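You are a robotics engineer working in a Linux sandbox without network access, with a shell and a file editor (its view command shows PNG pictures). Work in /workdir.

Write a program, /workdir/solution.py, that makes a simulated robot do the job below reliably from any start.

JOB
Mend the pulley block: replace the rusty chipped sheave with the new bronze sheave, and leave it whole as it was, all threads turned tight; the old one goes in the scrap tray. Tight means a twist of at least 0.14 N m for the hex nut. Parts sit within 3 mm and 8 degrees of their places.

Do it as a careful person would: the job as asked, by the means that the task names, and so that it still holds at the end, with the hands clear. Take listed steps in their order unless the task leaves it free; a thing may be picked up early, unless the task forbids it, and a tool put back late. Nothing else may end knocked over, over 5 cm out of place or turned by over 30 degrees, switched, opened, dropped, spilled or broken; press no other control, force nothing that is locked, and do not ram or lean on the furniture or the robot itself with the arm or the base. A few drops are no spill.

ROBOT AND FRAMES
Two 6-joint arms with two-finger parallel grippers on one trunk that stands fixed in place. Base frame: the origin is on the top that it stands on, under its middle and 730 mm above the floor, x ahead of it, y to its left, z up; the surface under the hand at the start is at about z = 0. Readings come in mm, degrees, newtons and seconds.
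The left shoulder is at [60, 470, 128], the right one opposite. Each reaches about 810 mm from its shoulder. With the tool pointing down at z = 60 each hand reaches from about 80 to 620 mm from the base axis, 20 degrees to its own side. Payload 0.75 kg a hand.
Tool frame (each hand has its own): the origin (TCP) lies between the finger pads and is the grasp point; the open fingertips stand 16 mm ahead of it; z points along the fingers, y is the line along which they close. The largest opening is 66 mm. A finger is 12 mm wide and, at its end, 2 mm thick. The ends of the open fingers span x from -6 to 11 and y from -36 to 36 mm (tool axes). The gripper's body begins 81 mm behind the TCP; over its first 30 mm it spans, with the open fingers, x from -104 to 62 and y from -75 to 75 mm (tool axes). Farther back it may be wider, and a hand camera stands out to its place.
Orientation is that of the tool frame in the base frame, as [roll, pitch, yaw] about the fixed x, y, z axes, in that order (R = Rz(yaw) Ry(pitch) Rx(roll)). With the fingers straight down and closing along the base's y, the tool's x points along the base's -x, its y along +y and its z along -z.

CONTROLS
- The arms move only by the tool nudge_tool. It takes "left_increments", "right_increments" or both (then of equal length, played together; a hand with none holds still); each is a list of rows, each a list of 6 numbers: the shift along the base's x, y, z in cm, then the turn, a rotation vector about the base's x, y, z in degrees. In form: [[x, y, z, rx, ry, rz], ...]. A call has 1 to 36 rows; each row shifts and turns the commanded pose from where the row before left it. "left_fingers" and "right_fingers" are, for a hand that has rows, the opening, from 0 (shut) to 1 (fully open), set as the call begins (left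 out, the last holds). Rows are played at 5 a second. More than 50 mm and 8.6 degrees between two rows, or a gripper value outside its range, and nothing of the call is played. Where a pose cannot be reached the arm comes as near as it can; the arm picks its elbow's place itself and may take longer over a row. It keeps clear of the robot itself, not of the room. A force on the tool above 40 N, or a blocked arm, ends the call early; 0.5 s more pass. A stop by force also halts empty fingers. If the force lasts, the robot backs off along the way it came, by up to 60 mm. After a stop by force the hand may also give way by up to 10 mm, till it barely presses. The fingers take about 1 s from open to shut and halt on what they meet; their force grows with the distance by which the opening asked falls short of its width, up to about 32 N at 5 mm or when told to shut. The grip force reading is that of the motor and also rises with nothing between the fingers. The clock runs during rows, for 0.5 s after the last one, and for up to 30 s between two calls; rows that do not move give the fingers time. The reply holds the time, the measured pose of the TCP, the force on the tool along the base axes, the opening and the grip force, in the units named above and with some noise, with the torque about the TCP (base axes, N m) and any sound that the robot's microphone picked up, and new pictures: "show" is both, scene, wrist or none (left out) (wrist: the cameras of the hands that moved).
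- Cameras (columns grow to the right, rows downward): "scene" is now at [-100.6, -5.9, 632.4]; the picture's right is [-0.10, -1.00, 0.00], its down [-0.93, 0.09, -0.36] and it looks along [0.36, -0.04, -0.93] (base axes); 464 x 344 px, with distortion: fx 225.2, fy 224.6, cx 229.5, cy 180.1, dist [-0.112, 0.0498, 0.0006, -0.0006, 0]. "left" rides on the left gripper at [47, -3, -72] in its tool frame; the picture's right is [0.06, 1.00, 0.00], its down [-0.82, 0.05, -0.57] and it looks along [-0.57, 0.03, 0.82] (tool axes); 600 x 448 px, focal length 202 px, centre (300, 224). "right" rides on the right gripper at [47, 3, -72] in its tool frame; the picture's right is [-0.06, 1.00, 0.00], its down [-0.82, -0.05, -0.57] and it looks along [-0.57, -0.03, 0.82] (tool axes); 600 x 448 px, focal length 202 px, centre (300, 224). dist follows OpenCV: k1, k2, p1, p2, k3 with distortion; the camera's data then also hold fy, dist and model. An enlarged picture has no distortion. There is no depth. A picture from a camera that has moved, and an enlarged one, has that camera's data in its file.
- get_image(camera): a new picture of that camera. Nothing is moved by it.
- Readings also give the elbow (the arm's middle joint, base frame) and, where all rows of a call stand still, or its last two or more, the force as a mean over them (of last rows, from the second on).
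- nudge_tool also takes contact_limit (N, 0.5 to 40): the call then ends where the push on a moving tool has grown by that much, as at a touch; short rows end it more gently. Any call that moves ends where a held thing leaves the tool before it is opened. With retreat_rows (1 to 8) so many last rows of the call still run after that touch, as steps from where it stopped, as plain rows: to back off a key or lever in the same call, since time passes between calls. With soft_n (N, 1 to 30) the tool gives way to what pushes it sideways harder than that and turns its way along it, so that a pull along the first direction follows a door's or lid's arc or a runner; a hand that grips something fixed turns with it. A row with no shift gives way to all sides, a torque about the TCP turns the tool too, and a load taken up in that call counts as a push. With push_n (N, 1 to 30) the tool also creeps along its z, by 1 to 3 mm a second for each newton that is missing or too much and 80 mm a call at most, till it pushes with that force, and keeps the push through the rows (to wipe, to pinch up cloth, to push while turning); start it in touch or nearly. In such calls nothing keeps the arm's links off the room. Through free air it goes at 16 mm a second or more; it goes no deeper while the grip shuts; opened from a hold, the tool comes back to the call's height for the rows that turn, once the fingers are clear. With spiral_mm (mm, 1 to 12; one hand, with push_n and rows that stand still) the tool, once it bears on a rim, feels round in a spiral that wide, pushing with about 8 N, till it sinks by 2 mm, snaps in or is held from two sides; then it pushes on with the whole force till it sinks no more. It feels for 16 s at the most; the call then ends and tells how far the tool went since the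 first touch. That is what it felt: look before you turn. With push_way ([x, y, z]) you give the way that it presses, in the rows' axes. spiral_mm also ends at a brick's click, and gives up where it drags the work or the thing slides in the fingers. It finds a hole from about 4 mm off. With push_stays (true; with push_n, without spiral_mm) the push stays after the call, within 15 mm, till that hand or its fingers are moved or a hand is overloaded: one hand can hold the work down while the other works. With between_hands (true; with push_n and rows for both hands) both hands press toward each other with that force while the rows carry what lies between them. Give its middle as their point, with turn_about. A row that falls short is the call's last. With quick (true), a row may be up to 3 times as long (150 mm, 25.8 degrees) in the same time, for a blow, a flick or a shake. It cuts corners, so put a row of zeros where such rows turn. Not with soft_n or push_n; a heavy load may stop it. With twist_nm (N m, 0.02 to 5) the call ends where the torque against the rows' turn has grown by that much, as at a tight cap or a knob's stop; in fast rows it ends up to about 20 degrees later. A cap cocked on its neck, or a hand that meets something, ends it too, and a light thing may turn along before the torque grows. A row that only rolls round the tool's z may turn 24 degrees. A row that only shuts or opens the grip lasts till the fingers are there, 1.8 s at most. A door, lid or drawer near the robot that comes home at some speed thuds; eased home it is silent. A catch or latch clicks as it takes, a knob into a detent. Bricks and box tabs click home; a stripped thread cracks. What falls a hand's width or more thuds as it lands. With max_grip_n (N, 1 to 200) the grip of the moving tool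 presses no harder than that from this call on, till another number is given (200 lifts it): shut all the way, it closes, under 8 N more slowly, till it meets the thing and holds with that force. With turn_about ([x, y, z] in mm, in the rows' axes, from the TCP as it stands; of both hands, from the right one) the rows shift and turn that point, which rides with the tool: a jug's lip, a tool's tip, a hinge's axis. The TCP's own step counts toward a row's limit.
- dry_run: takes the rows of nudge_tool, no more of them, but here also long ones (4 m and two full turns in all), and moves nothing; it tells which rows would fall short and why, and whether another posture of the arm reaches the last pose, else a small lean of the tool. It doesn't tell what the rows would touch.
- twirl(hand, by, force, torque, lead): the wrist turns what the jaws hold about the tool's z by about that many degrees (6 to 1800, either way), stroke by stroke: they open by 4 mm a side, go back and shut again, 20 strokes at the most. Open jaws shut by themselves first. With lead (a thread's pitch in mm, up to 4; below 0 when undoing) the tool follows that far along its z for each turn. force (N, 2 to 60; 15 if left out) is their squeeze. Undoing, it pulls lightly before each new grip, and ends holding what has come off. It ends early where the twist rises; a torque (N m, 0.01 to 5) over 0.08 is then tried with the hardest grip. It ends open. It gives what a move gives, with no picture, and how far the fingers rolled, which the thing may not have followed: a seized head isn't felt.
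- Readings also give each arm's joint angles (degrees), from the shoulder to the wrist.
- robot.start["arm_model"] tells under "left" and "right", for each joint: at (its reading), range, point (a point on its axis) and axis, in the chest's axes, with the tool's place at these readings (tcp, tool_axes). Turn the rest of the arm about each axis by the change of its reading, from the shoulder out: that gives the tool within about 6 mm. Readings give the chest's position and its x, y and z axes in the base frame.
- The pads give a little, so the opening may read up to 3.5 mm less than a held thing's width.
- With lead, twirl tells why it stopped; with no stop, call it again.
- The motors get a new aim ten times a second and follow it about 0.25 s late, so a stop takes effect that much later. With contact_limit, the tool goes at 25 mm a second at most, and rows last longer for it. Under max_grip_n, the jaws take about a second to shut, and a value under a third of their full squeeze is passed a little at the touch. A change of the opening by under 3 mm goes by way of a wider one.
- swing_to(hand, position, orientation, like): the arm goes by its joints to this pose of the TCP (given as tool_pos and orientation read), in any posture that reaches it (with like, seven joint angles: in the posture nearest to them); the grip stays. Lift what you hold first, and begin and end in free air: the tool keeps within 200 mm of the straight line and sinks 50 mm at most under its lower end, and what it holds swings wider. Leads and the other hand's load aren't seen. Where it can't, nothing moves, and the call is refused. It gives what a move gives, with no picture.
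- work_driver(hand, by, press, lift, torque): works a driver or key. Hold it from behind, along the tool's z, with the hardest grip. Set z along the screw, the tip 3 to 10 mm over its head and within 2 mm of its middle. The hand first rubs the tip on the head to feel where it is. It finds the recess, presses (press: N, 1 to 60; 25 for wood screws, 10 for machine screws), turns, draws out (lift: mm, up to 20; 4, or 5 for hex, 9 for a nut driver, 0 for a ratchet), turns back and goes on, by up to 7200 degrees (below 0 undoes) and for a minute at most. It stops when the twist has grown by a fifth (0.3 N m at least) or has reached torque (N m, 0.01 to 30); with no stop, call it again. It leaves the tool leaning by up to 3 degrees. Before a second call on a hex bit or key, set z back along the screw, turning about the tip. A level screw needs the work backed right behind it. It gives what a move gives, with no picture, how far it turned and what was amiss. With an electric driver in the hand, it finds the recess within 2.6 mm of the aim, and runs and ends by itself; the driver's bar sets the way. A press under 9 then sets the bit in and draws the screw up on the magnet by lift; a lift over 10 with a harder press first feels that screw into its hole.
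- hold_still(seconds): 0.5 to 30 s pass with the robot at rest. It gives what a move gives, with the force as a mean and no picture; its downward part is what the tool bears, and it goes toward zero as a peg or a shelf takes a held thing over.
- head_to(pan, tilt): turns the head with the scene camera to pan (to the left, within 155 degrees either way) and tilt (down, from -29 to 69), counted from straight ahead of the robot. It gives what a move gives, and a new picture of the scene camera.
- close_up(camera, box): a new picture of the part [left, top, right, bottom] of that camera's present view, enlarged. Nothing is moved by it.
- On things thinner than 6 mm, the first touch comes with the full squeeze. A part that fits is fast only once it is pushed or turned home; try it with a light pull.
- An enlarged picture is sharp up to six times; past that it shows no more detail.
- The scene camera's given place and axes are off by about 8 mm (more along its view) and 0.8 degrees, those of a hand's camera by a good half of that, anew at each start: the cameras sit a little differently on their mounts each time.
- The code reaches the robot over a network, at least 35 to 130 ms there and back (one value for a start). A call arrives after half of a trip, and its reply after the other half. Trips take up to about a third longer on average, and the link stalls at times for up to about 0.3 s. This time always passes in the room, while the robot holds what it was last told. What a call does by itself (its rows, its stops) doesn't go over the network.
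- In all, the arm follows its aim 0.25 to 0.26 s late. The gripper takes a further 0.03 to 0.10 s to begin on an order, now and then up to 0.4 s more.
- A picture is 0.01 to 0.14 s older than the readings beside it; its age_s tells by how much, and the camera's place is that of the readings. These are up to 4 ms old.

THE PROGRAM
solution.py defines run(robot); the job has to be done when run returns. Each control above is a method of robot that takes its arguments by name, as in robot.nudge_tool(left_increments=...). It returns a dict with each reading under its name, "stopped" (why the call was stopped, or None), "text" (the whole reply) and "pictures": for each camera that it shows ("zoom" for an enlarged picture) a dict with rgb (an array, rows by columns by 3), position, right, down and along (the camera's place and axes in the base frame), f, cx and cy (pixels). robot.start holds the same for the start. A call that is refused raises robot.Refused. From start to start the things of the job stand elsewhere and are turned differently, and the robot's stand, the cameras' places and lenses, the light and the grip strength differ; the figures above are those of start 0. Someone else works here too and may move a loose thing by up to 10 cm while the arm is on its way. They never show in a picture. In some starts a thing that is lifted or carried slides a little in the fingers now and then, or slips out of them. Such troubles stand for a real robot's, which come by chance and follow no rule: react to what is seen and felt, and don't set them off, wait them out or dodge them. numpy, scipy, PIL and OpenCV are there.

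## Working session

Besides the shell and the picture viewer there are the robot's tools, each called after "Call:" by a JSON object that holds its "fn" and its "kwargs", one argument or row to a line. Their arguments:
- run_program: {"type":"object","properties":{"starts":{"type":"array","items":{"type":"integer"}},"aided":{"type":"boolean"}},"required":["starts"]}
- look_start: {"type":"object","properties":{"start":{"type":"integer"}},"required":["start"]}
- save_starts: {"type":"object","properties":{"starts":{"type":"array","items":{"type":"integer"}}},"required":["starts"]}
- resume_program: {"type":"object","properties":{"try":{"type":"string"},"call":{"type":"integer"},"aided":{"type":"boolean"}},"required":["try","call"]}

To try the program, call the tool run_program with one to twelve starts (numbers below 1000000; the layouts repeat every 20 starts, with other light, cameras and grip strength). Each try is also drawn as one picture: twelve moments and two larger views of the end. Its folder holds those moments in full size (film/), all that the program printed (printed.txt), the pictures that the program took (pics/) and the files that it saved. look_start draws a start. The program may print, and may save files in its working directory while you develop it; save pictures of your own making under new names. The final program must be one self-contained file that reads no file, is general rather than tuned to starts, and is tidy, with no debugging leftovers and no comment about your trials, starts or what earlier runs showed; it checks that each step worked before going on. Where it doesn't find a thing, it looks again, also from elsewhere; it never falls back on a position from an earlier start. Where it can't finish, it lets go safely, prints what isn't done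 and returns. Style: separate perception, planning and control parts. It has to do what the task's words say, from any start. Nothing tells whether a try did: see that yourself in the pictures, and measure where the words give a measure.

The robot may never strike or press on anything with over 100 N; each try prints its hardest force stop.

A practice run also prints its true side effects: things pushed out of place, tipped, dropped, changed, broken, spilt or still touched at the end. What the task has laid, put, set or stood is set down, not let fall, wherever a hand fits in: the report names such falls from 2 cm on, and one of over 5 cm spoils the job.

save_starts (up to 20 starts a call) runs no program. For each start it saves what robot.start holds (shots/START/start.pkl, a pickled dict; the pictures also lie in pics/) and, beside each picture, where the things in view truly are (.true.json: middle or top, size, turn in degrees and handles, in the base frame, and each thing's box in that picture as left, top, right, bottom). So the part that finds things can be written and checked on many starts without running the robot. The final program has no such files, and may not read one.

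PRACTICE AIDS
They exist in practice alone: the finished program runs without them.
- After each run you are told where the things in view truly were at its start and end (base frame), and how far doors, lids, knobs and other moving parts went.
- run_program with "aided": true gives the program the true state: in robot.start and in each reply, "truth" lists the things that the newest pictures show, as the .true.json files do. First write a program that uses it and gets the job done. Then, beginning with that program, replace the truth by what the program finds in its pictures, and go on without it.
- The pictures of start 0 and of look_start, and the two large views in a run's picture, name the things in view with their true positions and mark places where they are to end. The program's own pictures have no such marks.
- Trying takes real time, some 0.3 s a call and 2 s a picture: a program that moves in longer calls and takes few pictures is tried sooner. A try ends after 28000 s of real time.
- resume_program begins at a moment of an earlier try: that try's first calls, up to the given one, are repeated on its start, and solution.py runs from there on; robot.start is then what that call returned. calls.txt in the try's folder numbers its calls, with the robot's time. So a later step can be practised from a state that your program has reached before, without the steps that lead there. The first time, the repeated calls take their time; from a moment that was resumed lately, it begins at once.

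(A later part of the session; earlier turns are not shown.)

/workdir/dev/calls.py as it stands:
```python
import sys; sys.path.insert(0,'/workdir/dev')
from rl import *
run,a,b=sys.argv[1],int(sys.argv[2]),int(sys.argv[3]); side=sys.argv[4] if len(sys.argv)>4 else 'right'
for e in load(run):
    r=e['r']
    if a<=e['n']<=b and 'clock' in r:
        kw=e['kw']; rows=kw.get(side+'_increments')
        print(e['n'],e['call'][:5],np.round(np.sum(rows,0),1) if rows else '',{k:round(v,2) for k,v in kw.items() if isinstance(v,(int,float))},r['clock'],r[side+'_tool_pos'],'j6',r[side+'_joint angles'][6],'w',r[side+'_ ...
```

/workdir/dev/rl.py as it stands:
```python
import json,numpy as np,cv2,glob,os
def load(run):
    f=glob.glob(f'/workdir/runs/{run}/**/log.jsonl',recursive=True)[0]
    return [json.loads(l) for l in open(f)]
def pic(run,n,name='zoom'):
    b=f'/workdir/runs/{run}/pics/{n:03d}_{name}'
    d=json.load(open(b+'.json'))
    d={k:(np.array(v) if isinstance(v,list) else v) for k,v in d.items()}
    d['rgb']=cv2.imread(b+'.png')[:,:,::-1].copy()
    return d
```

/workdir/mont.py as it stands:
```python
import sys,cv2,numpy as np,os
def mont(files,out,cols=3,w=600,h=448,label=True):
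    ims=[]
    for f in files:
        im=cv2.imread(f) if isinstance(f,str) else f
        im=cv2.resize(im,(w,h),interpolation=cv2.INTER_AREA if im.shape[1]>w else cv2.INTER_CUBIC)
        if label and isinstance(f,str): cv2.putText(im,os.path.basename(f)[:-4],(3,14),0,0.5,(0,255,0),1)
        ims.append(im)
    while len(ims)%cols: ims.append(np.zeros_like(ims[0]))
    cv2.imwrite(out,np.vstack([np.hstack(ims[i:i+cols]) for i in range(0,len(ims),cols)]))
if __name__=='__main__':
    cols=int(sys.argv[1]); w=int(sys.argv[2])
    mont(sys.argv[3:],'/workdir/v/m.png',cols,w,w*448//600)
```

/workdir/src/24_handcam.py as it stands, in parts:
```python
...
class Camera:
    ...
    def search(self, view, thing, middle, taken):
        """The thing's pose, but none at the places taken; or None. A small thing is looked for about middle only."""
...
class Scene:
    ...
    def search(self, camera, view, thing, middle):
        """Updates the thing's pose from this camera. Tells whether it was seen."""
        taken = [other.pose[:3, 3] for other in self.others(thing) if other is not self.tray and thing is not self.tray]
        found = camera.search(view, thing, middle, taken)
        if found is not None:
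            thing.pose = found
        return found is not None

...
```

Call:
{"fn": "run_program", "kwargs": {
  "starts": [83,1012,1023,1055,1048,1028,1004,1034,1009,1022,1035,1054]
}}

```text
start 83: the program ran to its end; ended at 793 s after 496 calls; force stops 0; side effects: none; picture: runs/037_start83/film.png
truly, at the start (base frame, mm): hook block middle [218.0, -82.0, 26.0], turned -92.0 degrees; new bronze sheave middle [270.0, 229.0, 10.0], turned -125.0 degrees; upper cheek middle [218.0, -35.0, 35.0], turned -92.0 degrees; rusty chipped sheave middle [218.0, -35.0, 17.0], turned -92.0 degrees; scrap top [355.0, -228.0, 4.0], turned -82.0 degrees; scrap tray middle [355.0, -228.0, 13.0], turned -82.0 degrees; spanner middle [340.0, 72.0, 4.0], turned 5.0 degrees; pulley block leaflet middle [576.0, -108.0, 133.0], turned -81.0 degrees
truly, at the end (base frame, mm): hook block middle [218.0, -79.0, 26.0], turned -92.0 degrees; new bronze sheave middle [217.0, -33.0, 17.0], turned -154.0 degrees; upper cheek middle [217.0, -33.0, 35.0], turned -91.0 degrees; hex nut middle [216.0, -79.0, 44.0], turned 130.0 degrees; rusty chipped sheave middle [360.0, -231.0, 14.0], turned -127.0 degrees; scrap top [355.0, -228.0, 4.0], turned -82.0 degrees; scrap tray middle [355.0, -228.0, 13.0], turned -82.0 degrees; spanner middle [340.0, 72.0, 4.0], turned 5.0 degrees; hank of rope middle [670.0, 380.0, 44.0], turned -78.0 degrees; pulley block leaflet middle [576.0, -108.0, 133.0], turned -81.0 degrees
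While trying to put on the upper cheek: the pulley block is not where it was.
The pulley block is mended.

start 1012: the program ran to its end; ended at 770 s after 487 calls; force stops 0; side effects: none; picture: runs/037_start1012/film.png
truly, at the start (base frame, mm): hook block middle [183.0, -25.0, 26.0], turned -59.0 degrees; new bronze sheave middle [283.0, 248.0, 10.0], turned 114.0 degrees; upper cheek middle [157.0, 14.0, 35.0], turned -59.0 degrees; scrap top [228.0, -217.0, 4.0], turned -88.0 degrees; spanner middle [235.0, 160.0, 4.0], turned -1.0 degrees; pulley block leaflet middle [535.0, -148.0, 133.0], turned -110.0 degrees; scrap tray middle [228.0, -217.0, 13.0], turned -88.0 degrees; hank of rope middle [670.0, 430.0, 44.0], turned -78.0 degrees
truly, at the end (base frame, mm): hook block middle [183.0, -25.0, 26.0], turned -62.0 degrees; new bronze sheave middle [160.0, 16.0, 17.0], turned 85.0 degrees; upper cheek middle [160.0, 16.0, 34.0], turned -62.0 degrees; rusty chipped sheave middle [230.0, -219.0, 14.0], turned -43.0 degrees; scrap top [228.0, -217.0, 4.0], turned -88.0 degrees; scrap tray middle [228.0, -217.0, 13.0], turned -88.0 degrees; spanner middle [235.0, 160.0, 4.0], turned -1.0 degrees; pulley block leaflet middle [535.0, -148.0, 133.0], turned -110.0 degrees; hank of rope middle [670.0, 430.0, 44.0], turned -78.0 degrees
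The pulley block is mended.

start 1023: the program ran to its end; ended at 850 s after 542 calls; force stops 0; side effects: none; picture: runs/037_start1023/film.png
truly, at the start (base frame, mm): hook block middle [218.0, -81.0, 26.0], turned -92.0 degrees; new bronze sheave middle [270.0, 229.0, 10.0], turned -125.0 degrees; upper cheek middle [218.0, -35.0, 35.0], turned -92.0 degrees; hex nut middle [220.0, 11.0, 44.0], turned -92.0 degrees; hex nut middle [216.0, -81.0, 44.0], turned -92.0 degrees; scrap top [355.0, -228.0, 4.0], turned -82.0 degrees; spanner middle [340.0, 72.0, 4.0], turned 5.0 degrees; scrap tray middle [355.0, -228.0, 13.0], turned -82.0 degrees; pulley block leaflet middle [576.0, -107.0, 133.0], turned -81.0 degrees
truly, at the end (base frame, mm): hook block middle [216.0, -81.0, 26.0], turned -93.0 degrees; new bronze sheave middle [216.0, -35.0, 17.0], turned -160.0 degrees; upper cheek middle [216.0, -35.0, 34.0], turned -93.0 degrees; hex nut middle [214.0, -80.0, 44.0], turned 131.0 degrees; rusty chipped sheave middle [354.0, -227.0, 14.0], turned -127.0 degrees; scrap top [355.0, -228.0, 4.0], turned -82.0 degrees; scrap tray middle [355.0, -228.0, 13.0], turned -82.0 degrees; spanner middle [340.0, 72.0, 4.0], turned 5.0 degrees; hank of rope middle [670.0, 380.0, 44.0], turned -78.0 degrees; pulley block leaflet middle [576.0, -107.0, 133.0], turned -81.0 degrees
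The pulley block is mended.

start 1055: the program ran to its end; ended at 751 s after 484 calls; force stops 0; side effects: none; picture: runs/037_start1055/film.png
truly, at the start (base frame, mm): hook block middle [173.0, -12.0, 26.0], turned -59.0 degrees; new bronze sheave middle [100.0, 297.0, 10.0], turned 7.0 degrees; upper cheek middle [147.0, 27.0, 35.0], turned -59.0 degrees; hex nut middle [171.0, -13.0, 44.0], turned -59.0 degrees; scrap top [241.0, -260.0, 4.0], turned -110.0 degrees; pulley block leaflet middle [478.0, -3.0, 133.0], turned -89.0 degrees; spanner middle [197.0, 143.0, 4.0], turned 5.0 degrees; scrap tray middle [241.0, -260.0, 13.0], turned -110.0 degrees; hank of rope middle [620.0, 430.0, 44.0], turned -78.0 degrees
truly, at the end (base frame, mm): hook block middle [173.0, -11.0, 26.0], turned -61.0 degrees; upper cheek middle [148.0, 28.0, 35.0], turned -61.0 degrees; rusty chipped sheave middle [243.0, -264.0, 14.0], turned -68.0 degrees; scrap top [241.0, -260.0, 4.0], turned -110.0 degrees; scrap tray middle [241.0, -260.0, 13.0], turned -110.0 degrees; spanner middle [197.0, 143.0, 4.0], turned 5.0 degrees; hank of rope middle [620.0, 430.0, 44.0], turned -78.0 degrees; pulley block leaflet middle [478.0, -3.0, 133.0], turned -89.0 degrees
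The pulley block is mended.

start 1048: the program ran to its end; ended at 840 s after 564 calls; force stops 0; side effects: none; picture: runs/037_start1048/film.png
truly, at the start (base frame, mm): hook block middle [406.0, -119.0, 26.0], turned -99.0 degrees; new bronze sheave middle [301.0, 128.0, 10.0], turned -165.0 degrees; upper cheek middle [411.0, -73.0, 35.0], turned -99.0 degrees; hex nut middle [418.0, -27.0, 44.0], turned -99.0 degrees; hex nut middle [404.0, -118.0, 44.0], turned -99.0 degrees; rusty chipped sheave middle [411.0, -73.0, 17.0], turned -99.0 degrees; scrap top [184.0, -128.0, 4.0], turned -84.0 degrees; spanner middle [221.0, 39.0, 4.0], turned -5.0 degrees; scrap tray middle [184.0, -128.0, 13.0], turned -84.0 degrees; pulley block leaflet middle [631.0, -243.0, 133.0], turned -76.0 degrees
truly, at the end (base frame, mm): hook block middle [403.0, -119.0, 26.0], turned -106.0 degrees; new bronze sheave middle [414.0, -73.0, 17.0], turned 174.0 degrees; upper cheek middle [414.0, -73.0, 35.0], turned -105.0 degrees; hex nut middle [427.0, -30.0, 44.0], turned 149.0 degrees; hex nut middle [401.0, -118.0, 44.0], turned 178.0 degrees; rusty chipped sheave middle [188.0, -128.0, 14.0], turned -40.0 degrees; scrap top [184.0, -128.0, 4.0], turned -84.0 degrees; scrap tray middle [184.0, -128.0, 13.0], turned -84.0 degrees; pulley block leaflet middle [631.0, -243.0, 133.0], turned -76.0 degrees; spanner middle [221.0, 39.0, 4.0], turned -5.0 degrees
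While trying to screw the first nut tight: the fingers did not shut on the first nut.
The pulley block is mended.

start 1028: the program ran to its end; ended at 789 s after 532 calls; force stops 0; side effects: none; picture: runs/037_start1028/film.png
truly, at the start (base frame, mm): hook block middle [406.0, -119.0, 26.0], turned -99.0 degrees; new bronze sheave middle [301.0, 128.0, 10.0], turned -165.0 degrees; upper cheek middle [411.0, -73.0, 35.0], turned -99.0 degrees; hex nut middle [418.0, -27.0, 44.0], turned -99.0 degrees; hex nut middle [404.0, -118.0, 44.0], turned -99.0 degrees; rusty chipped sheave middle [411.0, -73.0, 17.0], turned -99.0 degrees; scrap top [184.0, -128.0, 4.0], turned -84.0 degrees; spanner middle [221.0, 39.0, 4.0], turned -5.0 degrees; scrap tray middle [184.0, -128.0, 13.0], turned -84.0 degrees; pulley block leaflet middle [631.0, -243.0, 133.0], turned -76.0 degrees
truly, at the end (base frame, mm): hook block middle [404.0, -119.0, 26.0], turned -100.0 degrees; new bronze sheave middle [410.0, -72.0, 17.0], turned -177.0 degrees; upper cheek middle [410.0, -73.0, 34.0], turned -100.0 degrees; hex nut middle [418.0, -27.0, 44.0], turned -152.0 degrees; hex nut middle [402.0, -118.0, 44.0], turned -180.0 degrees; rusty chipped sheave middle [183.0, -123.0, 14.0], turned -39.0 degrees; scrap top [184.0, -128.0, 4.0], turned -84.0 degrees; scrap tray middle [184.0, -128.0, 13.0], turned -84.0 degrees; pulley block leaflet middle [631.0, -243.0, 133.0], turned -76.0 degrees; spanner middle [221.0, 39.0, 4.0], turned -5.0 degrees
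The pulley block is mended.

start 1004: the program ran to its end; ended at 751 s after 485 calls; force stops 0; side effects: none; picture: runs/037_start1004/film.png
truly, at the start (base frame, mm): hook block middle [223.0, -68.0, 26.0], turned -54.0 degrees; new bronze sheave middle [197.0, 257.0, 10.0], turned -131.0 degrees; upper cheek middle [195.0, -31.0, 35.0], turned -54.0 degrees; scrap top [194.0, -282.0, 4.0], turned -74.0 degrees; pulley block leaflet middle [489.0, 10.0, 133.0], turned -92.0 degrees; spanner middle [262.0, 127.0, 4.0], turned 6.0 degrees; scrap tray middle [194.0, -282.0, 13.0], turned -74.0 degrees
truly, at the end (base frame, mm): hook block middle [222.0, -70.0, 26.0], turned -57.0 degrees; new bronze sheave middle [195.0, -32.0, 17.0], turned -127.0 degrees; upper cheek middle [195.0, -31.0, 35.0], turned -57.0 degrees; rusty chipped sheave middle [195.0, -290.0, 14.0], turned -120.0 degrees; scrap top [194.0, -282.0, 4.0], turned -74.0 degrees; scrap tray middle [194.0, -282.0, 13.0], turned -74.0 degrees; spanner middle [262.0, 127.0, 4.0], turned 6.0 degrees; hank of rope middle [670.0, 380.0, 44.0], turned -78.0 degrees; pulley block leaflet middle [489.0, 10.0, 133.0], turned -92.0 degrees
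The pulley block is mended.

start 1034: the program ran to its end; ended at 748 s after 496 calls; force stops 0; side effects: none; picture: runs/037_start1034/film.png
truly, at the start (base frame, mm): hook block middle [178.0, -184.0, 26.0], turned -141.0 degrees; new bronze sheave middle [272.0, 158.0, 10.0], turned -124.0 degrees; upper cheek middle [213.0, -154.0, 35.0], turned -141.0 degrees; hex nut middle [249.0, -125.0, 44.0], turned -141.0 degrees; hex nut middle [177.0, -182.0, 44.0], turned -141.0 degrees; rusty chipped sheave middle [213.0, -154.0, 17.0], turned -141.0 degrees; scrap top [390.0, -168.0, 4.0], turned 155.0 degrees; hank of rope middle [720.0, 330.0, 44.0], turned -78.0 degrees; scrap tray middle [390.0, -168.0, 13.0], turned 155.0 degrees
truly, at the end (base frame, mm): hook block middle [181.0, -185.0, 26.0], turned -140.0 degrees; new bronze sheave middle [215.0, -153.0, 17.0], turned -175.0 degrees; upper cheek middle [215.0, -153.0, 34.0], turned -140.0 degrees; hex nut middle [250.0, -124.0, 44.0], turned 80.0 degrees; hex nut middle [180.0, -183.0, 44.0], turned 110.0 degrees; rusty chipped sheave middle [390.0, -168.0, 14.0], turned -160.0 degrees; scrap top [390.0, -168.0, 4.0], turned 155.0 degrees; scrap tray middle [390.0, -168.0, 13.0], turned 155.0 degrees; spanner middle [389.0, 34.0, 4.0], turned 31.0 degrees; pulley block leaflet middle [628.0, -127.0, 133.0], turned -95.0 degrees
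While trying to put on the bronze sheave: the bronze sheave is not where it was.
The pulley block is mended.

start 1009: the program ran to its end; ended at 841 s after 550 calls; force stops 0; side effects: none; picture: runs/037_start1009/film.png
truly, at the start (base frame, mm): hook block middle [302.0, -101.0, 26.0], turned -72.0 degrees; new bronze sheave middle [110.0, 154.0, 10.0], turned -43.0 degrees; upper cheek middle [286.0, -57.0, 35.0], turned -72.0 degrees; hex nut middle [272.0, -13.0, 44.0], turned -72.0 degrees; hex nut middle [300.0, -101.0, 44.0], turned -72.0 degrees; rusty chipped sheave middle [286.0, -57.0, 17.0], turned -72.0 degrees; scrap top [242.0, -312.0, 4.0], turned -82.0 degrees; spanner middle [258.0, 67.0, 4.0], turned -6.0 degrees; pulley block leaflet middle [582.0, -132.0, 133.0], turned -75.0 degrees; scrap tray middle [242.0, -312.0, 13.0], turned -82.0 degrees
truly, at the end (base frame, mm): hook block middle [294.0, -102.0, 26.0], turned -80.0 degrees; new bronze sheave middle [285.0, -56.0, 17.0], turned -2.0 degrees; upper cheek middle [285.0, -56.0, 34.0], turned -80.0 degrees; hex nut middle [276.0, -11.0, 44.0], turned -133.0 degrees; hex nut middle [292.0, -102.0, 44.0], turned -98.0 degrees; rusty chipped sheave middle [243.0, -312.0, 14.0], turned -128.0 degrees; scrap top [242.0, -312.0, 4.0], turned -82.0 degrees; scrap tray middle [242.0, -312.0, 13.0], turned -82.0 degrees; spanner middle [258.0, 67.0, 4.0], turned -6.0 degrees; pulley block leaflet middle [582.0, -132.0, 133.0], turned -75.0 degrees; hank of rope middle [670.0, 330.0, 44.0], turned -78.0 degrees
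While trying to screw the second nut tight: the second nut is not where it was.
The pulley block is mended.

start 1022: the program ran to its end; ended at 816 s after 526 calls; force stops 0; side effects: none; picture: runs/037_start1022/film.png
truly, at the start (base frame, mm): hook block middle [328.0, -68.0, 26.0], turned -128.0 degrees; new bronze sheave middle [105.0, 302.0, 10.0], turned -116.0 degrees; upper cheek middle [355.0, -30.0, 35.0], turned -128.0 degrees; hex nut middle [383.0, 7.0, 44.0], turned -128.0 degrees; hex nut middle [326.0, -66.0, 44.0], turned -128.0 degrees; rusty chipped sheave middle [355.0, -30.0, 17.0], turned -128.0 degrees; scrap top [211.0, -271.0, 4.0], turned -104.0 degrees; spanner middle [261.0, 132.0, 4.0], turned 35.0 degrees; scrap tray middle [211.0, -271.0, 13.0], turned -104.0 degrees; pulley block leaflet middle [611.0, -107.0, 133.0], turned -108.0 degrees
truly, at the end (base frame, mm): hook block middle [326.0, -69.0, 26.0], turned -125.0 degrees; upper cheek middle [350.0, -30.0, 34.0], turned -125.0 degrees; hex nut middle [377.0, 8.0, 44.0], turned 125.0 degrees; hex nut middle [324.0, -68.0, 44.0], turned 155.0 degrees; rusty chipped sheave middle [212.0, -274.0, 14.0], turned -149.0 degrees; scrap top [211.0, -271.0, 4.0], turned -104.0 degrees; scrap tray middle [211.0, -271.0, 13.0], turned -104.0 degrees; spanner middle [261.0, 132.0, 4.0], turned 35.0 degrees; hank of rope middle [670.0, 380.0, 44.0], turned -78.0 degrees; pulley block leaflet middle [611.0, -107.0, 133.0], turned -108.0 degrees
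The pulley block is mended.

start 1035: the program ran to its end; ended at 898 s after 550 calls; force stops 0; side effects: none; picture: runs/037_start1035/film.png
truly, at the start (base frame, mm): hook block middle [173.0, -12.0, 26.0], turned -59.0 degrees; new bronze sheave middle [100.0, 297.0, 10.0], turned 7.0 degrees; upper cheek middle [147.0, 27.0, 35.0], turned -59.0 degrees; scrap top [241.0, -260.0, 4.0], turned -110.0 degrees; pulley block leaflet middle [478.0, -3.0, 133.0], turned -89.0 degrees; spanner middle [197.0, 143.0, 4.0], turned 5.0 degrees; scrap tray middle [241.0, -260.0, 13.0], turned -110.0 degrees; hank of rope middle [620.0, 430.0, 44.0], turned -78.0 degrees
truly, at the end (base frame, mm): hook block middle [171.0, -7.0, 26.0], turned -64.0 degrees; upper cheek middle [149.0, 33.0, 34.0], turned -64.0 degrees; rusty chipped sheave middle [238.0, -259.0, 14.0], turned -70.0 degrees; scrap top [241.0, -260.0, 4.0], turned -110.0 degrees; scrap tray middle [241.0, -260.0, 13.0], turned -110.0 degrees; spanner middle [197.0, 143.0, 4.0], turned 5.0 degrees; hank of rope middle [620.0, 430.0, 44.0], turned -78.0 degrees; pulley block leaflet middle [478.0, -3.0, 133.0], turned -89.0 degrees
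pper cheek: the part has slipped out of the left hand.
While trying to put on the upper cheek: the upper cheek is not where it was.
The pulley block is mended.

start 1054: the program ran to its end; ended at 730 s after 490 calls; force stops 0; side effects: none; picture: runs/037_start1054/film.png
truly, at the start (base frame, mm): hook block middle [178.0, -184.0, 26.0], turned -141.0 degrees; new bronze sheave middle [272.0, 158.0, 10.0], turned -124.0 degrees; upper cheek middle [213.0, -154.0, 35.0], turned -141.0 degrees; hex nut middle [249.0, -125.0, 44.0], turned -141.0 degrees; rusty chipped sheave middle [213.0, -154.0, 17.0], turned -141.0 degrees; scrap top [390.0, -168.0, 4.0], turned 155.0 degrees; hank of rope middle [720.0, 330.0, 44.0], turned -78.0 degrees; scrap tray middle [390.0, -168.0, 13.0], turned 155.0 degrees
truly, at the end (base frame, mm): hook block middle [177.0, -184.0, 26.0], turned -140.0 degrees; new bronze sheave middle [212.0, -152.0, 17.0], turned -175.0 degrees; upper cheek middle [213.0, -153.0, 34.0], turned -141.0 degrees; hex nut middle [248.0, -124.0, 44.0], turned 78.0 degrees; hex nut middle [177.0, -182.0, 44.0], turned 105.0 degrees; rusty chipped sheave middle [389.0, -168.0, 14.0], turned -160.0 degrees; scrap top [390.0, -168.0, 4.0], turned 155.0 degrees; scrap tray middle [390.0, -168.0, 13.0], turned 155.0 degrees; spanner middle [389.0, 34.0, 4.0], turned 31.0 degrees; pulley block leaflet middle [628.0, -127.0, 133.0], turned -95.0 degrees; hank of rope middle [720.0, 330.0, 44.0], turned -78.0 degrees
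The pulley block is mended.
```

```bash
cd /workdir; cat src/*.py > /tmp/final_c.py; for s in 83 1048 1034 1009 1035; do echo "=== $s"; grep -B14 -A3 "^While" runs/037_start$s/out.txt | cut -c1-170; done
```

```text
=== 83
   [254] look upper cheek at [338.1 -54.4] 88.5 moved [ 0.2 -0.2] -0.0 tool z 23.4 tilt 0.1
   [255] r trim err [-0.2 -0.7 -0.1] [-0.1  0.3  0.2] dq [ 0.02 -0.01  0.2   0.09  0.14 -0.1 ] sag [ 0.  -0.2  0.2  0.  -0.1 -0.1]
   [257] r move to [338.2 -52.1  62.7] err [ 0.6  1.4 -2.5] [-0.1  0.  -0.1] F [ 3.8  7.2 -2.7] w 23.8 
   [258] fit cheek_outline n=247 share=0.83
   [258] fit cheek_outline n=247 share=0.83
   [258] fit cheek_outline n=244 share=0.82
   [258] grip upper cheek [ 2.  -0.1 22.6] lean [0.3 0.1] changed [-0.2 -0.1 -0. ] [-0.1 -0.1  0.2]
   [259] r move to [277.8  -3.9  86.2] err [-0.2  0.6 -0.9] [ 0.1 -0.   0.1] F [ 0.2 -0.2 -4.5] w 23.8 
   [260] fit cheek_outline n=247 share=0.83
   [260] fit cheek_outline n=247 share=0.83
   [260] fit cheek_outline n=249 share=0.84
   [260] grip upper cheek [ 2.   0.  22.7] lean [ 0.4 -0. ] changed [-0.   0.1  0.1] [-0.1 -0.  -0. ]
   [261] fit block_with_sheave_outline n=12 share=0.07
   [262] fit block_with_sheave_outline n=9 share=0.06
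While trying to put on the upper cheek: the pulley block is not where it was.
   [263] r move to [ 368.1 -405.9   62.7] err [-0.2  1.8 -1.9] [-0.1  0.1 -0.1] F [ 1.8  1.2 -6.2] w 23.8 
   [264] fit cheek_outline n=248 share=0.84
   [264] fit cheek_outline n=248 share=0.84
=== 1048
   [388] r trim err [0.2 0.1 0.4] [1.6 0.1 0.1] dq [-0.01 -0.08  0.33  0.01 -0.59  0.16] sag [-0.1  0.2 -0.5  0.3  0.2 -0.3]
   [390] nudge_tool t=608.0: stopped in row 26 (right hand): the torque grew by the amount asked
   [391] stroke False -0.3 59.7 -24.6 0.004 12.0
   [393] fit closed_block_outline n=154 share=0.95
   [393] look pulley block at [402.5 -64.5] 80.3 moved [ 0.2 -0.2] -0.0 tool z 59.7 tilt 1.9
   [394] fit nut_outline n=65 share=0.93
   [394] nut lift -0.30 -> 0.00 turn -4.4
   [396] sink True 14.1 went 0.1 [-4.9 -4.4 13.7]
   [397] nudge_tool t=615.9: stopped in row 3 (right hand): the torque grew by the amount asked
   [398] stroke False -0.04 59.5 -14.4 0.102 12.2
   [400] fit closed_block_outline n=158 share=0.92
   [400] look pulley block at [402.8 -64.3] 80.1 moved [0.3 0.1] -0.2 tool z 59.6 tilt 2.6
   [401] fit nut_outline n=60 share=0.86
   [401] nut lift -0.04 -> 0.00 turn -12.6
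While trying to screw the first nut tight: the fingers did not shut on the first nut.
   [406] r move to [412.9 -19.3  80. ] err [-0.6  0.  -1.5] [-0.   0.3  0.1] F [11.  13.3  2.8] w 44.2 
   [407] r move to [ 300. -390.  220.] err [1.7 1.6 2.5] [ 0.4 -0.3  0.3] F [5.2 1.6 2.8] w 44.2 
STEP screw the first nut tight 627.3
=== 1034
   [198] look bronze sheave at [277.7 164.1] 0.6 moved [ 0.5 -0.8] 0.0 tool z 92.3 tilt 0.1
   [199] l move to [307.4 186.4  93. ] err [-1.1  0.   0.5] [-0.1 -0.1  0.2] F [-1.5  1.9 -1. ] w 65.9 
   [200] fit sheave_outline n=117 share=0.93
   [200] look bronze sheave at [277.2 163.4] 0.6 moved [-0.4 -0.8] 0.0 tool z 94.0 tilt 0.3
   [201] l move to [307.4 141.7  93. ] err [1.4 0.3 0. ] [ 0.1 -0.2  0. ] F [ 2.6 -3.5  0.6] w 65.9 
   [202] fit sheave_outline n=123 share=0.98
   [202] look bronze sheave at [276.5 163.6] 0.6 moved [-0.7  0.3] 0.0 tool z 93.1 tilt 0.2
   [202] calibrated left on bronze sheave [ 0.06 -0.24  0.13 -3.13  0.47  0.71] [-10.3   -4.    -0.93]
   [203] l move to [265.6 160.5  88. ] err [ 0.9 -0.1 -1.7] [0.1 0.  0.1] F [ 4.8 -6.3  1.2] w 65.9 
   [204] fit sheave_outline n=126 share=1.00
   [204] look bronze sheave at [265.5 160. ] 0.6 moved [-0.1 -0.5] -0.0 tool z 86.3 tilt 0.2
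   [205] l move to [266.9 158.4  43. ] err [0.8 0.5 1.6] [-0.1 -0.   0. ] F [-1.6  2.2 -1.2] w 65.9 
   [206] fit sheave_outline n=6 share=0.05
   [207] fit sheave_outline n=26 share=0.22
While trying to put on the bronze sheave: the bronze sheave is not where it was.
   [210] l move to [267.6 158.7  80. ] err [-0.9  1.3 -0.4] [0.2 0.1 0.1] F [-2.7  4.2 -3.3] w 65.9 
   [211] l move to [300. 390. 220.] err [-1.2 -0.9 -2. ] [ 0.   0.1 -0.3] F [ 0.7 -0.4 -0.9] w 65.9 
STEP put on the bronze sheave 319.8
=== 1009
   [396] r trim err [ 0.6  1.  -0.1] [-1.3  0.3  0.1] dq [ 0.    0.03 -0.07 -0.14  0.33 -0.01] sag [ 0.   0.1  0.  -0.   0.   0. ]
   [397] r trim err [-0.6  0.7  0.1] [-1.4  0.5  0.1] dq [ 0.06 -0.07  0.07  0.13  0.17  0.  ] sag [ 0.   0.1 -0.  -0.1  0.   0. ]
   [401] r move to [ 312.3 -107.4   80. ] err [-0.  -0.2 -0.7] [-0.3  0.1 -0.2] F [ 2.9  2.6 -0.1] w 30.0 
   [402] r move to [ 300. -390.  220.] err [ 1.3  0.6 -1.6] [-0.2  0.  -0. ] F [-0.6 -0.1 -4.1] w 30.0 
STEP screw the second nut tight 613.8
   [404] fit closed_block_outline n=286 share=0.91
   [405] fit loose_nut_outline n=101 share=0.96
   [405] survey [('pulley block', (301.0, -61.0, -78)), ('second nut', (206.0, -26.0, 36))] missing []
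   [406] r move to [206.2 -26.   88. ] err [-0.9 -2.6  4.3] [-0.2  0.2  0. ] F [-2.2 -7.8 -3.5] w 66.0 
   [407] fit loose_nut_outline n=98 share=0.98
   [407] look second nut at [209.6 -26.1] 35.8 moved [ 3.3 -0.2] 0.0 tool z 93.3 tilt 0.1
   [408] r move to [206.2 -26.   29.5] err [ 1.   1.4 -0.6] [ 0.1 -0.1  0. ] F [1.7 3.8 0.2] w 32.0 
   [409] fit loose_nut_outline n=0 share=0.00
   [410] fit loose_nut_outline n=9 share=0.09
While trying to screw the second nut tight: the second nut is not where it was.
   [413] r move to [207.3 -24.7  80. ] err [ 0.1 -1.1 -1.1] [-0.3  0.2  0.2] F [ 0.2  1.5 -0.3] w 44.0 
   [414] r move to [ 300. -390.  220.] err [ 0.6 -1.   0.5] [0.  0.  0.2] F [-1.2 -0.3 -0.7] w 44.0 
STEP screw the second nut tight 630.6
=== 1035
   [166] fit closed_block_outline n=330 share=0.97
   [166] look pulley block at [148.2  32.7] -57.1 moved [0.3 0.8] 0.8 tool z 87.7 tilt 0.2
   [167] l move to [149.5  29.4  70.1] err [-0.8 -0.8 -0.5] [ 0.   0.2 -0.1] F [-0.4 -1.5 -1. ] w 40.0 
   [168] fit closed_block_outline n=303 share=0.96
   [168] look pulley block at [147.4  31.7] -57.0 moved [-0.4 -0.2] 0.1 tool z 69.4 tilt 0.3
   [169] l move to [149.   29.2  51.1] err [ 0.5  0.4 -0.4] [ 0.2 -0.  -0.1] F [-1.4  4.7 -1. ] w 40.0 
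   [170] fit closed_block_outline n=263 share=0.93
   [170] look pulley block at [147.5  31.7] -57.0 moved [0.1 0. ] -0.0 tool z 50.9 tilt 0.2
   [172] l move to [149.5  28.8  86. ] err [ 0.3 -0.9 -1.4] [ 0.1 -0.   0.1] F [ 1.8 -5.3 -3.3] w 23.6 
   [173] fit cheek_outline n=239 share=0.88
   [173] fit cheek_outline n=238 share=0.88
   [173] fit cheek_outline n=238 share=0.88
   [173] grip upper cheek [ 4.   0.1 22.2] lean [0.3 0.2] changed [0.5 0.1 0. ] [ 0.2 -0.4 -0.1]
   [174] nudge_tool t=287.2: stopped in row 18 (left hand): the held thing left the tool
While trying to take off the upper cheek: the part has slipped out of the left hand.
   [178] l move to [326.8 319.3  80. ] err [-1.  -0.6 -0.9] [-0.1  0.2  0. ] F [ 0.4  0.1 -1.6] w 30.1 
   [178] let_go upper cheek [324.63 323.26  38.68] False
   [179] l move to [300. 390. 220.] err [-1.7  0.1 -1.3] [-0.  -0.  -0.4] F [-1.  -0.9 -2. ] w 30.1 
--
   [274] fit cheek_outline n=121 share=0.32
   [274] fit cheek_outline n=121 share=0.32
   [275] fit cheek_outline n=56 share=0.15
   [275] fit cheek_outline n=58 share=0.15
   [275] fit cheek_outline n=54 share=0.14
   [275] fit cheek_outline n=53 share=0.14
   [275] fit cheek_outline n=51 share=0.13
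   [275] survey [('pulley block', (149.0, 33.0, -59)), ('upper cheek', (405.0, 380.0, -58))] missing []
   [276] l move to [404.7 379.8  88. ] err [ 0.8 -0.9  0.3] [-0.1  0.   0. ] F [ 4.3 -1.9  1.1] w 66.0 
   [277] fit cheek_outline n=361 share=0.99
   [277] look upper cheek at [402.7 386.6] -57.4 moved [-2.   6.7] 0.9 tool z 87.4 tilt 0.5
   [278] l move to [406.4 377.3  35. ] err [-1.2  0.5  0.3] [0.1 0.1 0.1] F [-4.2  1.8 -1.8] w 40.0 
   [279] fit cheek_outline n=11 share=0.04
   [280] fit cheek_outline n=66 share=0.32
While trying to put on the upper cheek: the upper cheek is not where it was.
   [283] l move to [405.3 377.4  80. ] err [ 0.3 -0.1 -2.1] [0.  0.4 0.2] F [ 2.6 -1.7 -1.3] w 52.1 
   [284] l move to [405.6 377.3  80. ] err [ 0.9 -0.5 -0.1] [-0.  -0.  -0.1] F [ 6.4 -1.7  0.8] w 52.1 
   [285] l move to [300. 390. 220.] err [ 1.9 -0.3 -1.1] [ 0.1 -0.1  0.2] F [ 2.6 -1.4 -0.5] w 52.1 
```

```bash
cd /workdir; for s in 83 1034 1009 1035; do echo "=== $s"; grep -E "survey|^While|RETR" runs/037_start$s/out.txt | cut -c1-190; done; sed -n '/\[262\]/,/\[300\]/p' runs/037_start83/out.txt | grep -v "fit cheek" | cut -c1-150; python3 dev/calls.py 037_start1048 395 406 right; python3 mont.py 3 500 runs/037_start83/fit_26[012]_*.jpg runs/037_start1048/fit_401*.jpg
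```

```text
=== 83
   [6] survey [('pulley block', (211.0, -27.0, 87))] missing []
   [80] survey [('pulley block', (211.0, -27.0, 88))] missing []
   [169] survey [('pulley block', (212.0, -27.0, 88))] missing []
   [195] survey [('pulley block', (212.0, -27.0, 88)), ('scrap tray', (356.0, -229.0, 98))] missing []
   [217] survey [('pulley block', (212.0, -26.0, 88)), ('rusty sheave', (357.0, -228.0, -128)), ('scrap tray', (350.0, -224.0, 98))] missing []
   [220] survey [('pulley block', (212.0, -27.0, 88)), ('bronze sheave', (267.0, 241.0, -2))] missing []
   [247] survey [('pulley block', (211.0, -26.0, 88)), ('upper cheek', (338.0, -56.0, 88))] missing []
While trying to put on the upper cheek: the pulley block is not where it was.
   [274] survey [('pulley block', (211.0, -26.0, 88)), ('upper cheek', (324.0, -367.0, 88))] missing []
   [312] survey [('pulley block', (211.0, -26.0, 88)), ('first nut', (199.0, 100.0, -106))] missing []
   [404] survey [('pulley block', (210.0, -25.0, 89)), ('second nut', (126.0, -97.0, 45))] missing []
   [496] survey [('pulley block', (210.0, -25.0, 88)), ('rusty sheave', (357.0, -228.0, -130)), ('scrap tray', (350.0, -224.0, 98))] missing []
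=== 1034
   [6] survey [('pulley block', (207.0, -149.0, 39))] missing []
   [79] survey [('pulley block', (208.0, -149.0, 38))] missing []
   [144] survey [('pulley block', (209.0, -148.0, 39))] missing []
   [165] survey [('pulley block', (209.0, -148.0, 39)), ('scrap tray', (382.0, -163.0, -25))] missing []
   [188] survey [('pulley block', (209.0, -148.0, 39)), ('rusty sheave', (384.0, -163.0, -158)), ('scrap tray', (383.0, -163.0, -25))] missing []
   [191] survey [('pulley block', (209.0, -148.0, 39)), ('bronze sheave', (266.0, 161.0, 1))] missing []
While trying to put on the bronze sheave: the bronze sheave is not where it was.
   [215] survey [('pulley block', (209.0, -148.0, 39)), ('bronze sheave', (281.0, 87.0, 1))] missing []
   [235] survey [('pulley block', (209.0, -148.0, 39)), ('bronze sheave', (145.0, 74.0, 103))] missing []
   [263] survey [('pulley block', (209.0, -148.0, 39)), ('upper cheek', (201.0, -17.0, 39))] missing []
   [290] survey [('pulley block', (209.0, -148.0, 39)), ('first nut', (286.0, -57.0, 24))] missing []
   [396] survey [('pulley block', (209.0, -147.0, 40)), ('second nut', (112.0, -122.0, 43))] missing []
   [496] survey [('pulley block', (208.0, -149.0, 40)), ('rusty sheave', (384.0, -163.0, -157)), ('scrap tray', (383.0, -163.0, -25))] missing []
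=== 1009
   [6] survey [('pulley block', (302.0, -57.0, -73))] missing []
   [83] survey [('pulley block', (302.0, -57.0, -73))] missing []
   [153] survey [('pulley block', (302.0, -57.0, -73))] missing []
   [174] survey [('pulley block', (302.0, -57.0, -73)), ('scrap tray', (256.0, -311.0, 97))] missing []
   [198] survey [('pulley block', (302.0, -57.0, -73)), ('rusty sheave', (258.0, -312.0, -126)), ('scrap tray', (256.0, -311.0, 97))] missing []
   [201] survey [('pulley block', (302.0, -57.0, -73)), ('bronze sheave', (130.0, 154.0, 1))] missing []
   [232] survey [('pulley block', (302.0, -57.0, -73)), ('bronze sheave', (161.0, 26.0, 96))] missing []
   [266] survey [('pulley block', (302.0, -57.0, -73)), ('upper cheek', (151.0, -136.0, -73))] missing []
   [297] survey [('pulley block', (302.0, -57.0, -73)), ('first nut', (238.0, -138.0, 25))] missing []
   [405] survey [('pulley block', (301.0, -61.0, -78)), ('second nut', (206.0, -26.0, 36))] missing []
While trying to screw the second nut tight: the second nut is not where it was.
   [419] survey [('pulley block', (301.0, -61.0, -78)), ('second nut', (257.0, 38.0, 39))] missing []
   [550] survey [('pulley block', (301.0, -57.0, -80)), ('rusty sheave', (258.0, -312.0, -124)), ('scrap tray', (256.0, -311.0, 97))] missing []
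=== 1035
   [6] survey [('pulley block', (148.0, 33.0, -60))] missing []
   [83] survey [('pulley block', (149.0, 33.0, -59))] missing []
   [163] survey [('pulley block', (148.0, 32.0, -58))] missing []
While trying to take off the upper cheek: the part has slipped out of the left hand.
   [182] survey [('upper cheek', (320.0, 305.0, -58))] missing []
RETRIEVE [182] left upper cheek at [320. 305.   0.] tilt 1 pitch 0 tool 1 clash 0 spare 279 awk 0.4 cal True
RETRIEVED
   [211] survey [('pulley block', (148.0, 32.0, -58)), ('upper cheek', (405.0, 380.0, -58))] missing []
   [214] survey [('pulley block', (148.0, 32.0, -58)), ('scrap tray', (238.0, -252.0, 69))] missing []
   [242] survey [('pulley block', (149.0, 33.0, -59)), ('rusty sheave', (237.0, -252.0, -64)), ('scrap tray', (239.0, -252.0, 69))] missing []
   [245] survey [('pulley block', (149.0, 33.0, -59)), ('bronze sheave', (106.0, 302.0, 1))] missing []
   [275] survey [('pulley block', (149.0, 33.0, -59)), ('upper cheek', (405.0, 380.0, -58))] missing []
While trying to put on the upper cheek: the upper cheek is not where it was.
   [292] survey [('pulley block', (149.0, 33.0, -59)), ('upper cheek', (339.0, 408.0, -56))] missing []
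   [318] survey [('pulley block', (149.0, 33.0, -59)), ('first nut', (135.0, -89.0, 34))] missing []
   [438] survey [('pulley block', (150.0, 35.0, -62)), ('second nut', (231.0, 87.0, -104))] missing []
   [550] survey [('pulley block', (150.0, 40.0, -65)), ('rusty sheave', (237.0, -251.0, -62)), ('scrap tray', (239.0, -252.0, 69))] missing []
   [262] fit block_with_sheave_outline n=9 share=0.06
While trying to put on the upper cheek: the pulley block is not where it was.
   [263] r move to [ 368.1 -405.9   62.7] err [-0.2  1.8 -1.9] [-0.1  0.1 -0.1] F [ 1.8  1.2 -6.2] w 23.8 
   [264] grip upper cheek [ 2.1 -0.1 22.6] lean [0.7 0.4] changed [ 0.1 -0.1 -0.1] [ 0.4 -0.3 -0. ]
   [265] r move to [ 368.1 -405.6   27.6] err [-0.8 -0.9 -0.3] [-0.1 -0.1 -0.1] F [-6.3 -2.6 -5.6] w 23.8 
   [266] sink True 9.2 went 4.4 [-5.8 -2.5  3.3]
   [269] r move to [ 366.5 -405.9   80. ] err [-1.7 -0.2 -1.2] [0.1 0.2 0.1] F [ 1.5  1.5 -1.2] w 35.8 
   [269] let_go upper cheek [ 365.98 -408.42    0.3 ] True
   [270] r move to [ 300. -390.  220.] err [-0.9 -0.  -1. ] [-0.   0.2  0.1] F [ 1.6 -0.2 -2.5] w 35.8 
STEP put on the upper cheek 431.7
   [272] fit block_with_sheave_outline n=243 share=0.95
   [274] survey [('pulley block', (211.0, -26.0, 88)), ('upper cheek', (324.0, -367.0, 88))] missing []
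   [275] r move to [211.3 -26.   93. ] err [ 2.  -1.3  3.6] [ 0. -0.  0.] F [-0.4 -3.5 -1.4] w 65.8 
   [276] fit <lambda> n=144 share=0.99
   [277] fit block_with_sheave_outline n=224 share=0.96
   [277] look pulley block at [255.5 -71.4] 88.5 moved [ 44.2 -45.4] 0.4 tool z 97.5 tilt 0.3
   [278] r move to [ 276.5 -102.1   93. ] err [-0.3  1.6 -1.7] [ 0.1 -0.   0.1] F [ 2.4  5.5 -0.8] w 65.8 
   [279] fit block_with_sheave_outline n=241 share=0.94
   [279] look pulley block at [254.4 -72.3] 88.3 moved [-1.1 -0.9] -0.2 tool z 90.8 tilt 0.1
   [280] r move to [ 231.5 -101.6   93. ] err [ 1.4  0.9 -0.4] [ 0.2 -0.   0. ] F [ 2.4  4.8 -1. ] w 65.8 
   [281] fit block_with_sheave_outline n=241 share=0.92
   [281] look pulley block at [254.3 -71.6] 88.0 moved [-0.1  0.7] -0.3 tool z 93.0 tilt 0.3
   [282] r move to [233.3 -40.9  93. ] err [-0.  -1.6  2.9] [-0.   0.1  0.1] F [-1.6 -8.3 -2.9] w 65.8 
   [283] fit block_with_sheave_outline n=263 share=0.97
   [283] look pulley block at [254.3 -72. ] 88.1 moved [ 0.  -0.4] 0.1 tool z 96.3 tilt 0.1
   [284] r move to [277.3 -42.7  93. ] err [-0.6 -0.5  2.1] [ 0.1 -0.  -0.1] F [-3.7 -9.2 -3.7] w 65.8 
   [285] fit block_with_sheave_outline n=254 share=0.95
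   [285] look pulley block at [254.4 -71.5] 88.1 moved [0.1 0.5] 0.0 tool z 94.6 tilt 0.1
   [285] calibrated right on pulley block [ 0.03  0.08 -0.53 -1.42  0.68 -2.44] [-9.78 10.67 -0.55]
   [286] r move to [ 324.2 -367.2   88. ] err [ 1.9  1.8 -1.3] [ 0.  -0.   0.1] F [ 5.5  2.5 -0.3] w 65.8 
   [287] look upper cheek at [ 322.1 -362.3] 88.1 moved [-2.2  4.8] 0.1 tool z 85.3 tilt 0.3
   [288] r move to [ 324.3 -364.2   35. ] err [0.2 0.2 0.6] [0.  0.1 0.2] F [ 2.2  1.7 -0.3] w 39.8 
   [289] look upper cheek at [ 323.7 -368.2] 88.1 moved [-0.5 -1.1] 0.0 tool z 35.9 tilt 0.1
   [290] r move to [ 323.8 -365.2   22.6] err [ 0.9  0.3 -0.2] [ 0.  -0.1 -0.1] F [4.4 0.5 0.2] w 39.8 
   [291] look upper cheek at [ 323.6 -368.4] 88.1 moved [-0.1 -0.2] -0.0 tool z 22.2 tilt 0.0
   [293] r move to [ 324.2 -364.9   62.2] err [-0.9 -0.  -1.5] [-0.1  0.1 -0.1] F [-2.6 -1.  -6.3] w 23.7 
   [294] grip upper cheek [ 3.5 -0.  22.4] lean [0.5 0.1] changed [ 0.  -0.   0.2] [ 0.1 -0.5  0. ]
   [295] r move to [278.   -2.4  85.9] err [ 1.  -0.4  3.1] [ 0.1 -0.  -0.1] F [ -5.2 -10.9  -6.6] w 23.7 
   [296] grip upper cheek [ 3.6  0.1 22.6] lean [ 0.3 -0.7] changed [0.1 0.1 0.2] [-0.7  0.1  0. ]
   [297] fit block_with_sheave_outline n=166 share=0.93
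   [297] look pulley block at [213.6 -32.7] 88.4 moved [ 2.3 -6.8] 0.2 tool z 90.3 tilt 0.4
   [298] r move to [213.5 -29.   86.3] err [ 0.3  0.5 -3.2] [-0.2  0.1 -0.2] F [ 3.4  6.  -3.9] w 23.7 
   [299] r move to [213.6 -28.6  77.8] err [0.6 0.8 0.1] [ 0.1  0.  -0.1] F [ 3.3  6.7 -2.5] w 23.7 
   [300] fit stud_outline n=57 share=0.89
395 nudge [0. 0. 0. 0. 0. 0.] {'right_fingers': 0.0} 611.1 [426.1, -27.4, 57.5] j6 -24.6 w 12.0 24.0 F [-1.5, -1.4, 0.1] M [-0.04, -0.11, 0.0]
396 nudge [-0.2 -0.2 -2.7 -1.8  2.   0.1] {} 614.3 [426.4, -27.4, 57.3] j6 -24.8 w 12.0 24.1 F [-4.9, -4.4, 13.7] M [-0.23, 0.23, 0.02]
397 nudge [  0.    0.    0.    0.3  -0.3 -20. ] {'twist_nm': 0.17} 615.9 [426.6, -27.1, 56.7] j6 -14.1 w 12.2 24.3 F [10.8, 13.8, 7.9] M [-0.22, 0.19, -0.03]
398 swing  {} 616.6 [426.7, -27.1, 56.8] j6 -14.4 w 12.2 24.1 F [-1.2, -1.0, -0.1] M [-0.13, -0.14, 0.1]
399 nudge [0. 0. 0. 0. 0. 0.] {'right_fingers': 0.33} 617.6 [427.0, -27.3, 57.0] j6 -14.5 w 22.2 0.0 F [-6.3, -8.9, -3.5] M [0.21, -0.1, 0.03]
402 nudge [0. 0. 0. 0. 0. 0.] {'right_fingers': 0.0} 619.0 [427.7, -26.9, 60.9] j6 -14.6 w 7.0 23.6 F [-12.9, -15.9, -7.9] M [0.16, -0.33, 0.06]
403 nudge [0. 0. 0. 0. 0. 0.] {'right_fingers': 0.48} 620.2 [427.5, -26.8, 61.1] j6 -14.6 w 32.2 0.1 F [-5.1, -6.3, -1.9] M [0.08, -0.09, 0.0]
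404 nudge [0.1 0.  0.4 0.3 0.1 0.3] {} 621.0 [427.5, -26.4, 62.3] j6 -14.6 w 32.2 0.1 F [-2.1, -1.5, -0.9] M [-0.06, -0.03, 0.01]
405 nudge [0. 0. 0. 0. 0. 0.] {'right_fingers': 0.67} 621.9 [428.0, -26.6, 62.6] j6 -14.7 w 44.2 0.0 F [-8.3, -8.8, -2.9] M [0.2, -0.09, -0.01]
406 nudge [ 0.  -0.   1.6  0.2  0.1 -0.2] {} 623.9 [427.4, -26.6, 75.7] j6 -14.6 w 44.2 0.1 F [11.0, 13.3, 2.8] M [-0.18, 0.1, -0.02]
```

View /workdir/v/m.png

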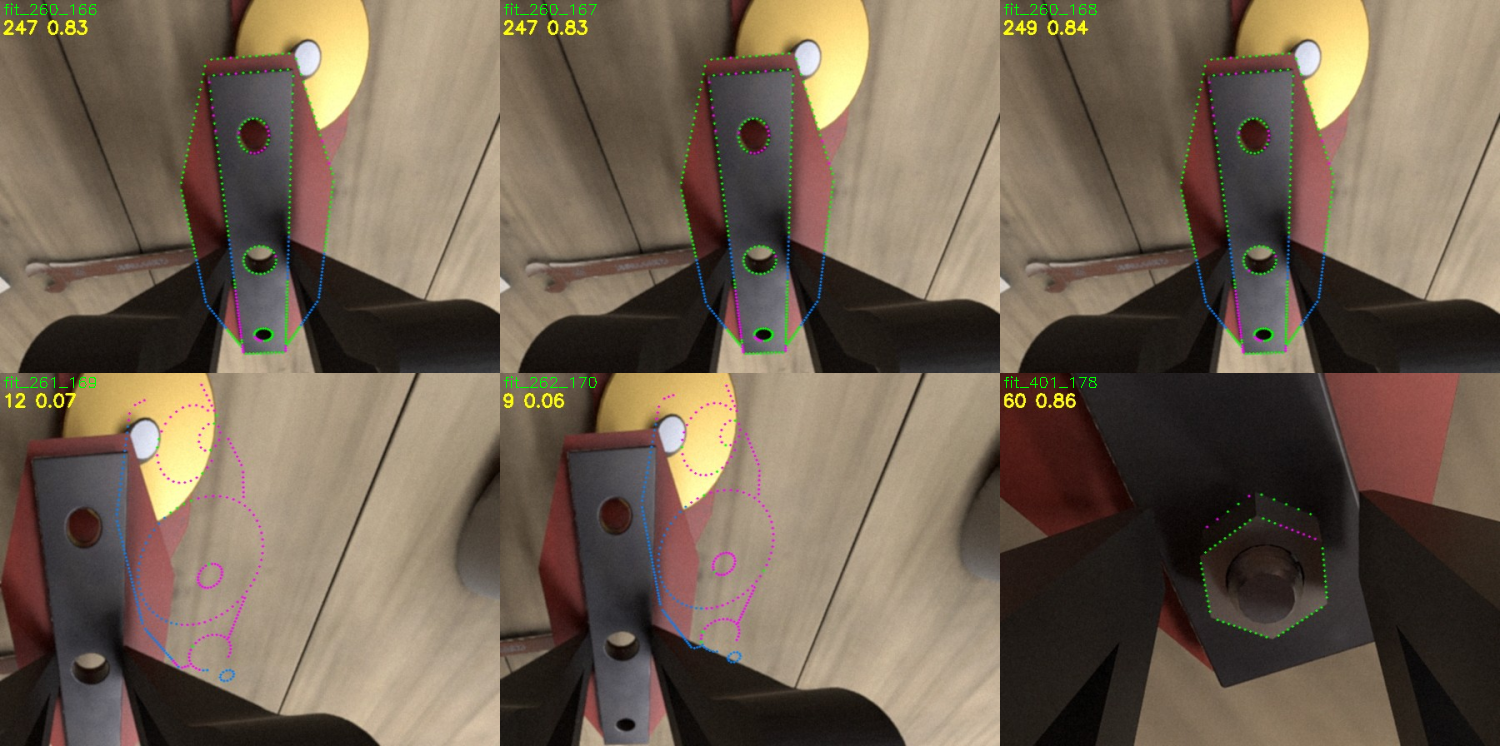

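```bash
cd /workdir; sed -n '/\[247\]/,/\[252\]/p' runs/037_start83/out.txt | cut -c1-150; python3 - <<'EOF'
import re,glob,numpy as np
out=[]
for f in glob.glob('/workdir/runs/0[23]*/out.txt'):
    if int(f.split('/')[-2][:3])<22: continue
    last=''
    for l in open(f):
        if ' move to ' in l: last=l
        m=re.search(r'look (.*) at .* moved \[(.*?)\]',l)
        if m and re.search(r' 88\.? *\] err',last):
            out.append((round(float(np.linalg.norm([float(x) for x in m[2].split()])),1),f.split('/')[-2],m[1])); last=''
out.sort(reverse=True); print(len(out),out[:16])
EOF
```

```text
   [247] fit cheek_outline n=314 share=0.91
   [247] survey [('pulley block', (211.0, -26.0, 88)), ('upper cheek', (338.0, -56.0, 88))] missing []
   [248] r move to [337.8 -55.9  88. ] err [-0.5 -0.2  2. ] [-0.2  0.1 -0.3] F [-3.  -3.3 -1.5] w 66.0 
   [249] fit cheek_outline n=55 share=0.15
   [250] fit cheek_outline n=270 share=0.95
   [250] look upper cheek at [294.7  -9.3] 88.5 moved [-43.   46.7] 0.9 tool z 89.8 tilt 0.3
   [251] r move to [337.8 -52.   35. ] err [ 1.6 -0.3  1. ] [-0.  -0.1 -0.1] F [ 0.  -2.  -0.9] w 40.0 
   [252] fit cheek_outline n=280 share=0.84
444 [(63.5, '037_start83', 'upper cheek'), (14.4, '037_start1048', 'upper cheek'), (10.8, '023_start41', 'bronze sheave'), (10.3, '037_start1028', 'upper cheek'), (10.3, '029_start68', 'upper cheek'), (10.0, '025_start41', 'bronze sheave'), (9.7, '037_start1048', 'bronze sheave'), (9.6, '027_start6', 'bronze sheave'), (9.5, '037_start1048', 'first nut'), (9.4, '037_start1055', 'second nut'), (8.9, '037_start1055', 'upper cheek'), (8.8, '037_start1004', 'bronze sheave'), (8.8, '026_start55', 'second nut'), (8.8, '025_start50', 'first nut'), (8.5, '037_start1028', 'first nut'), (8.5, '025_start44', 'upper cheek')]
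```

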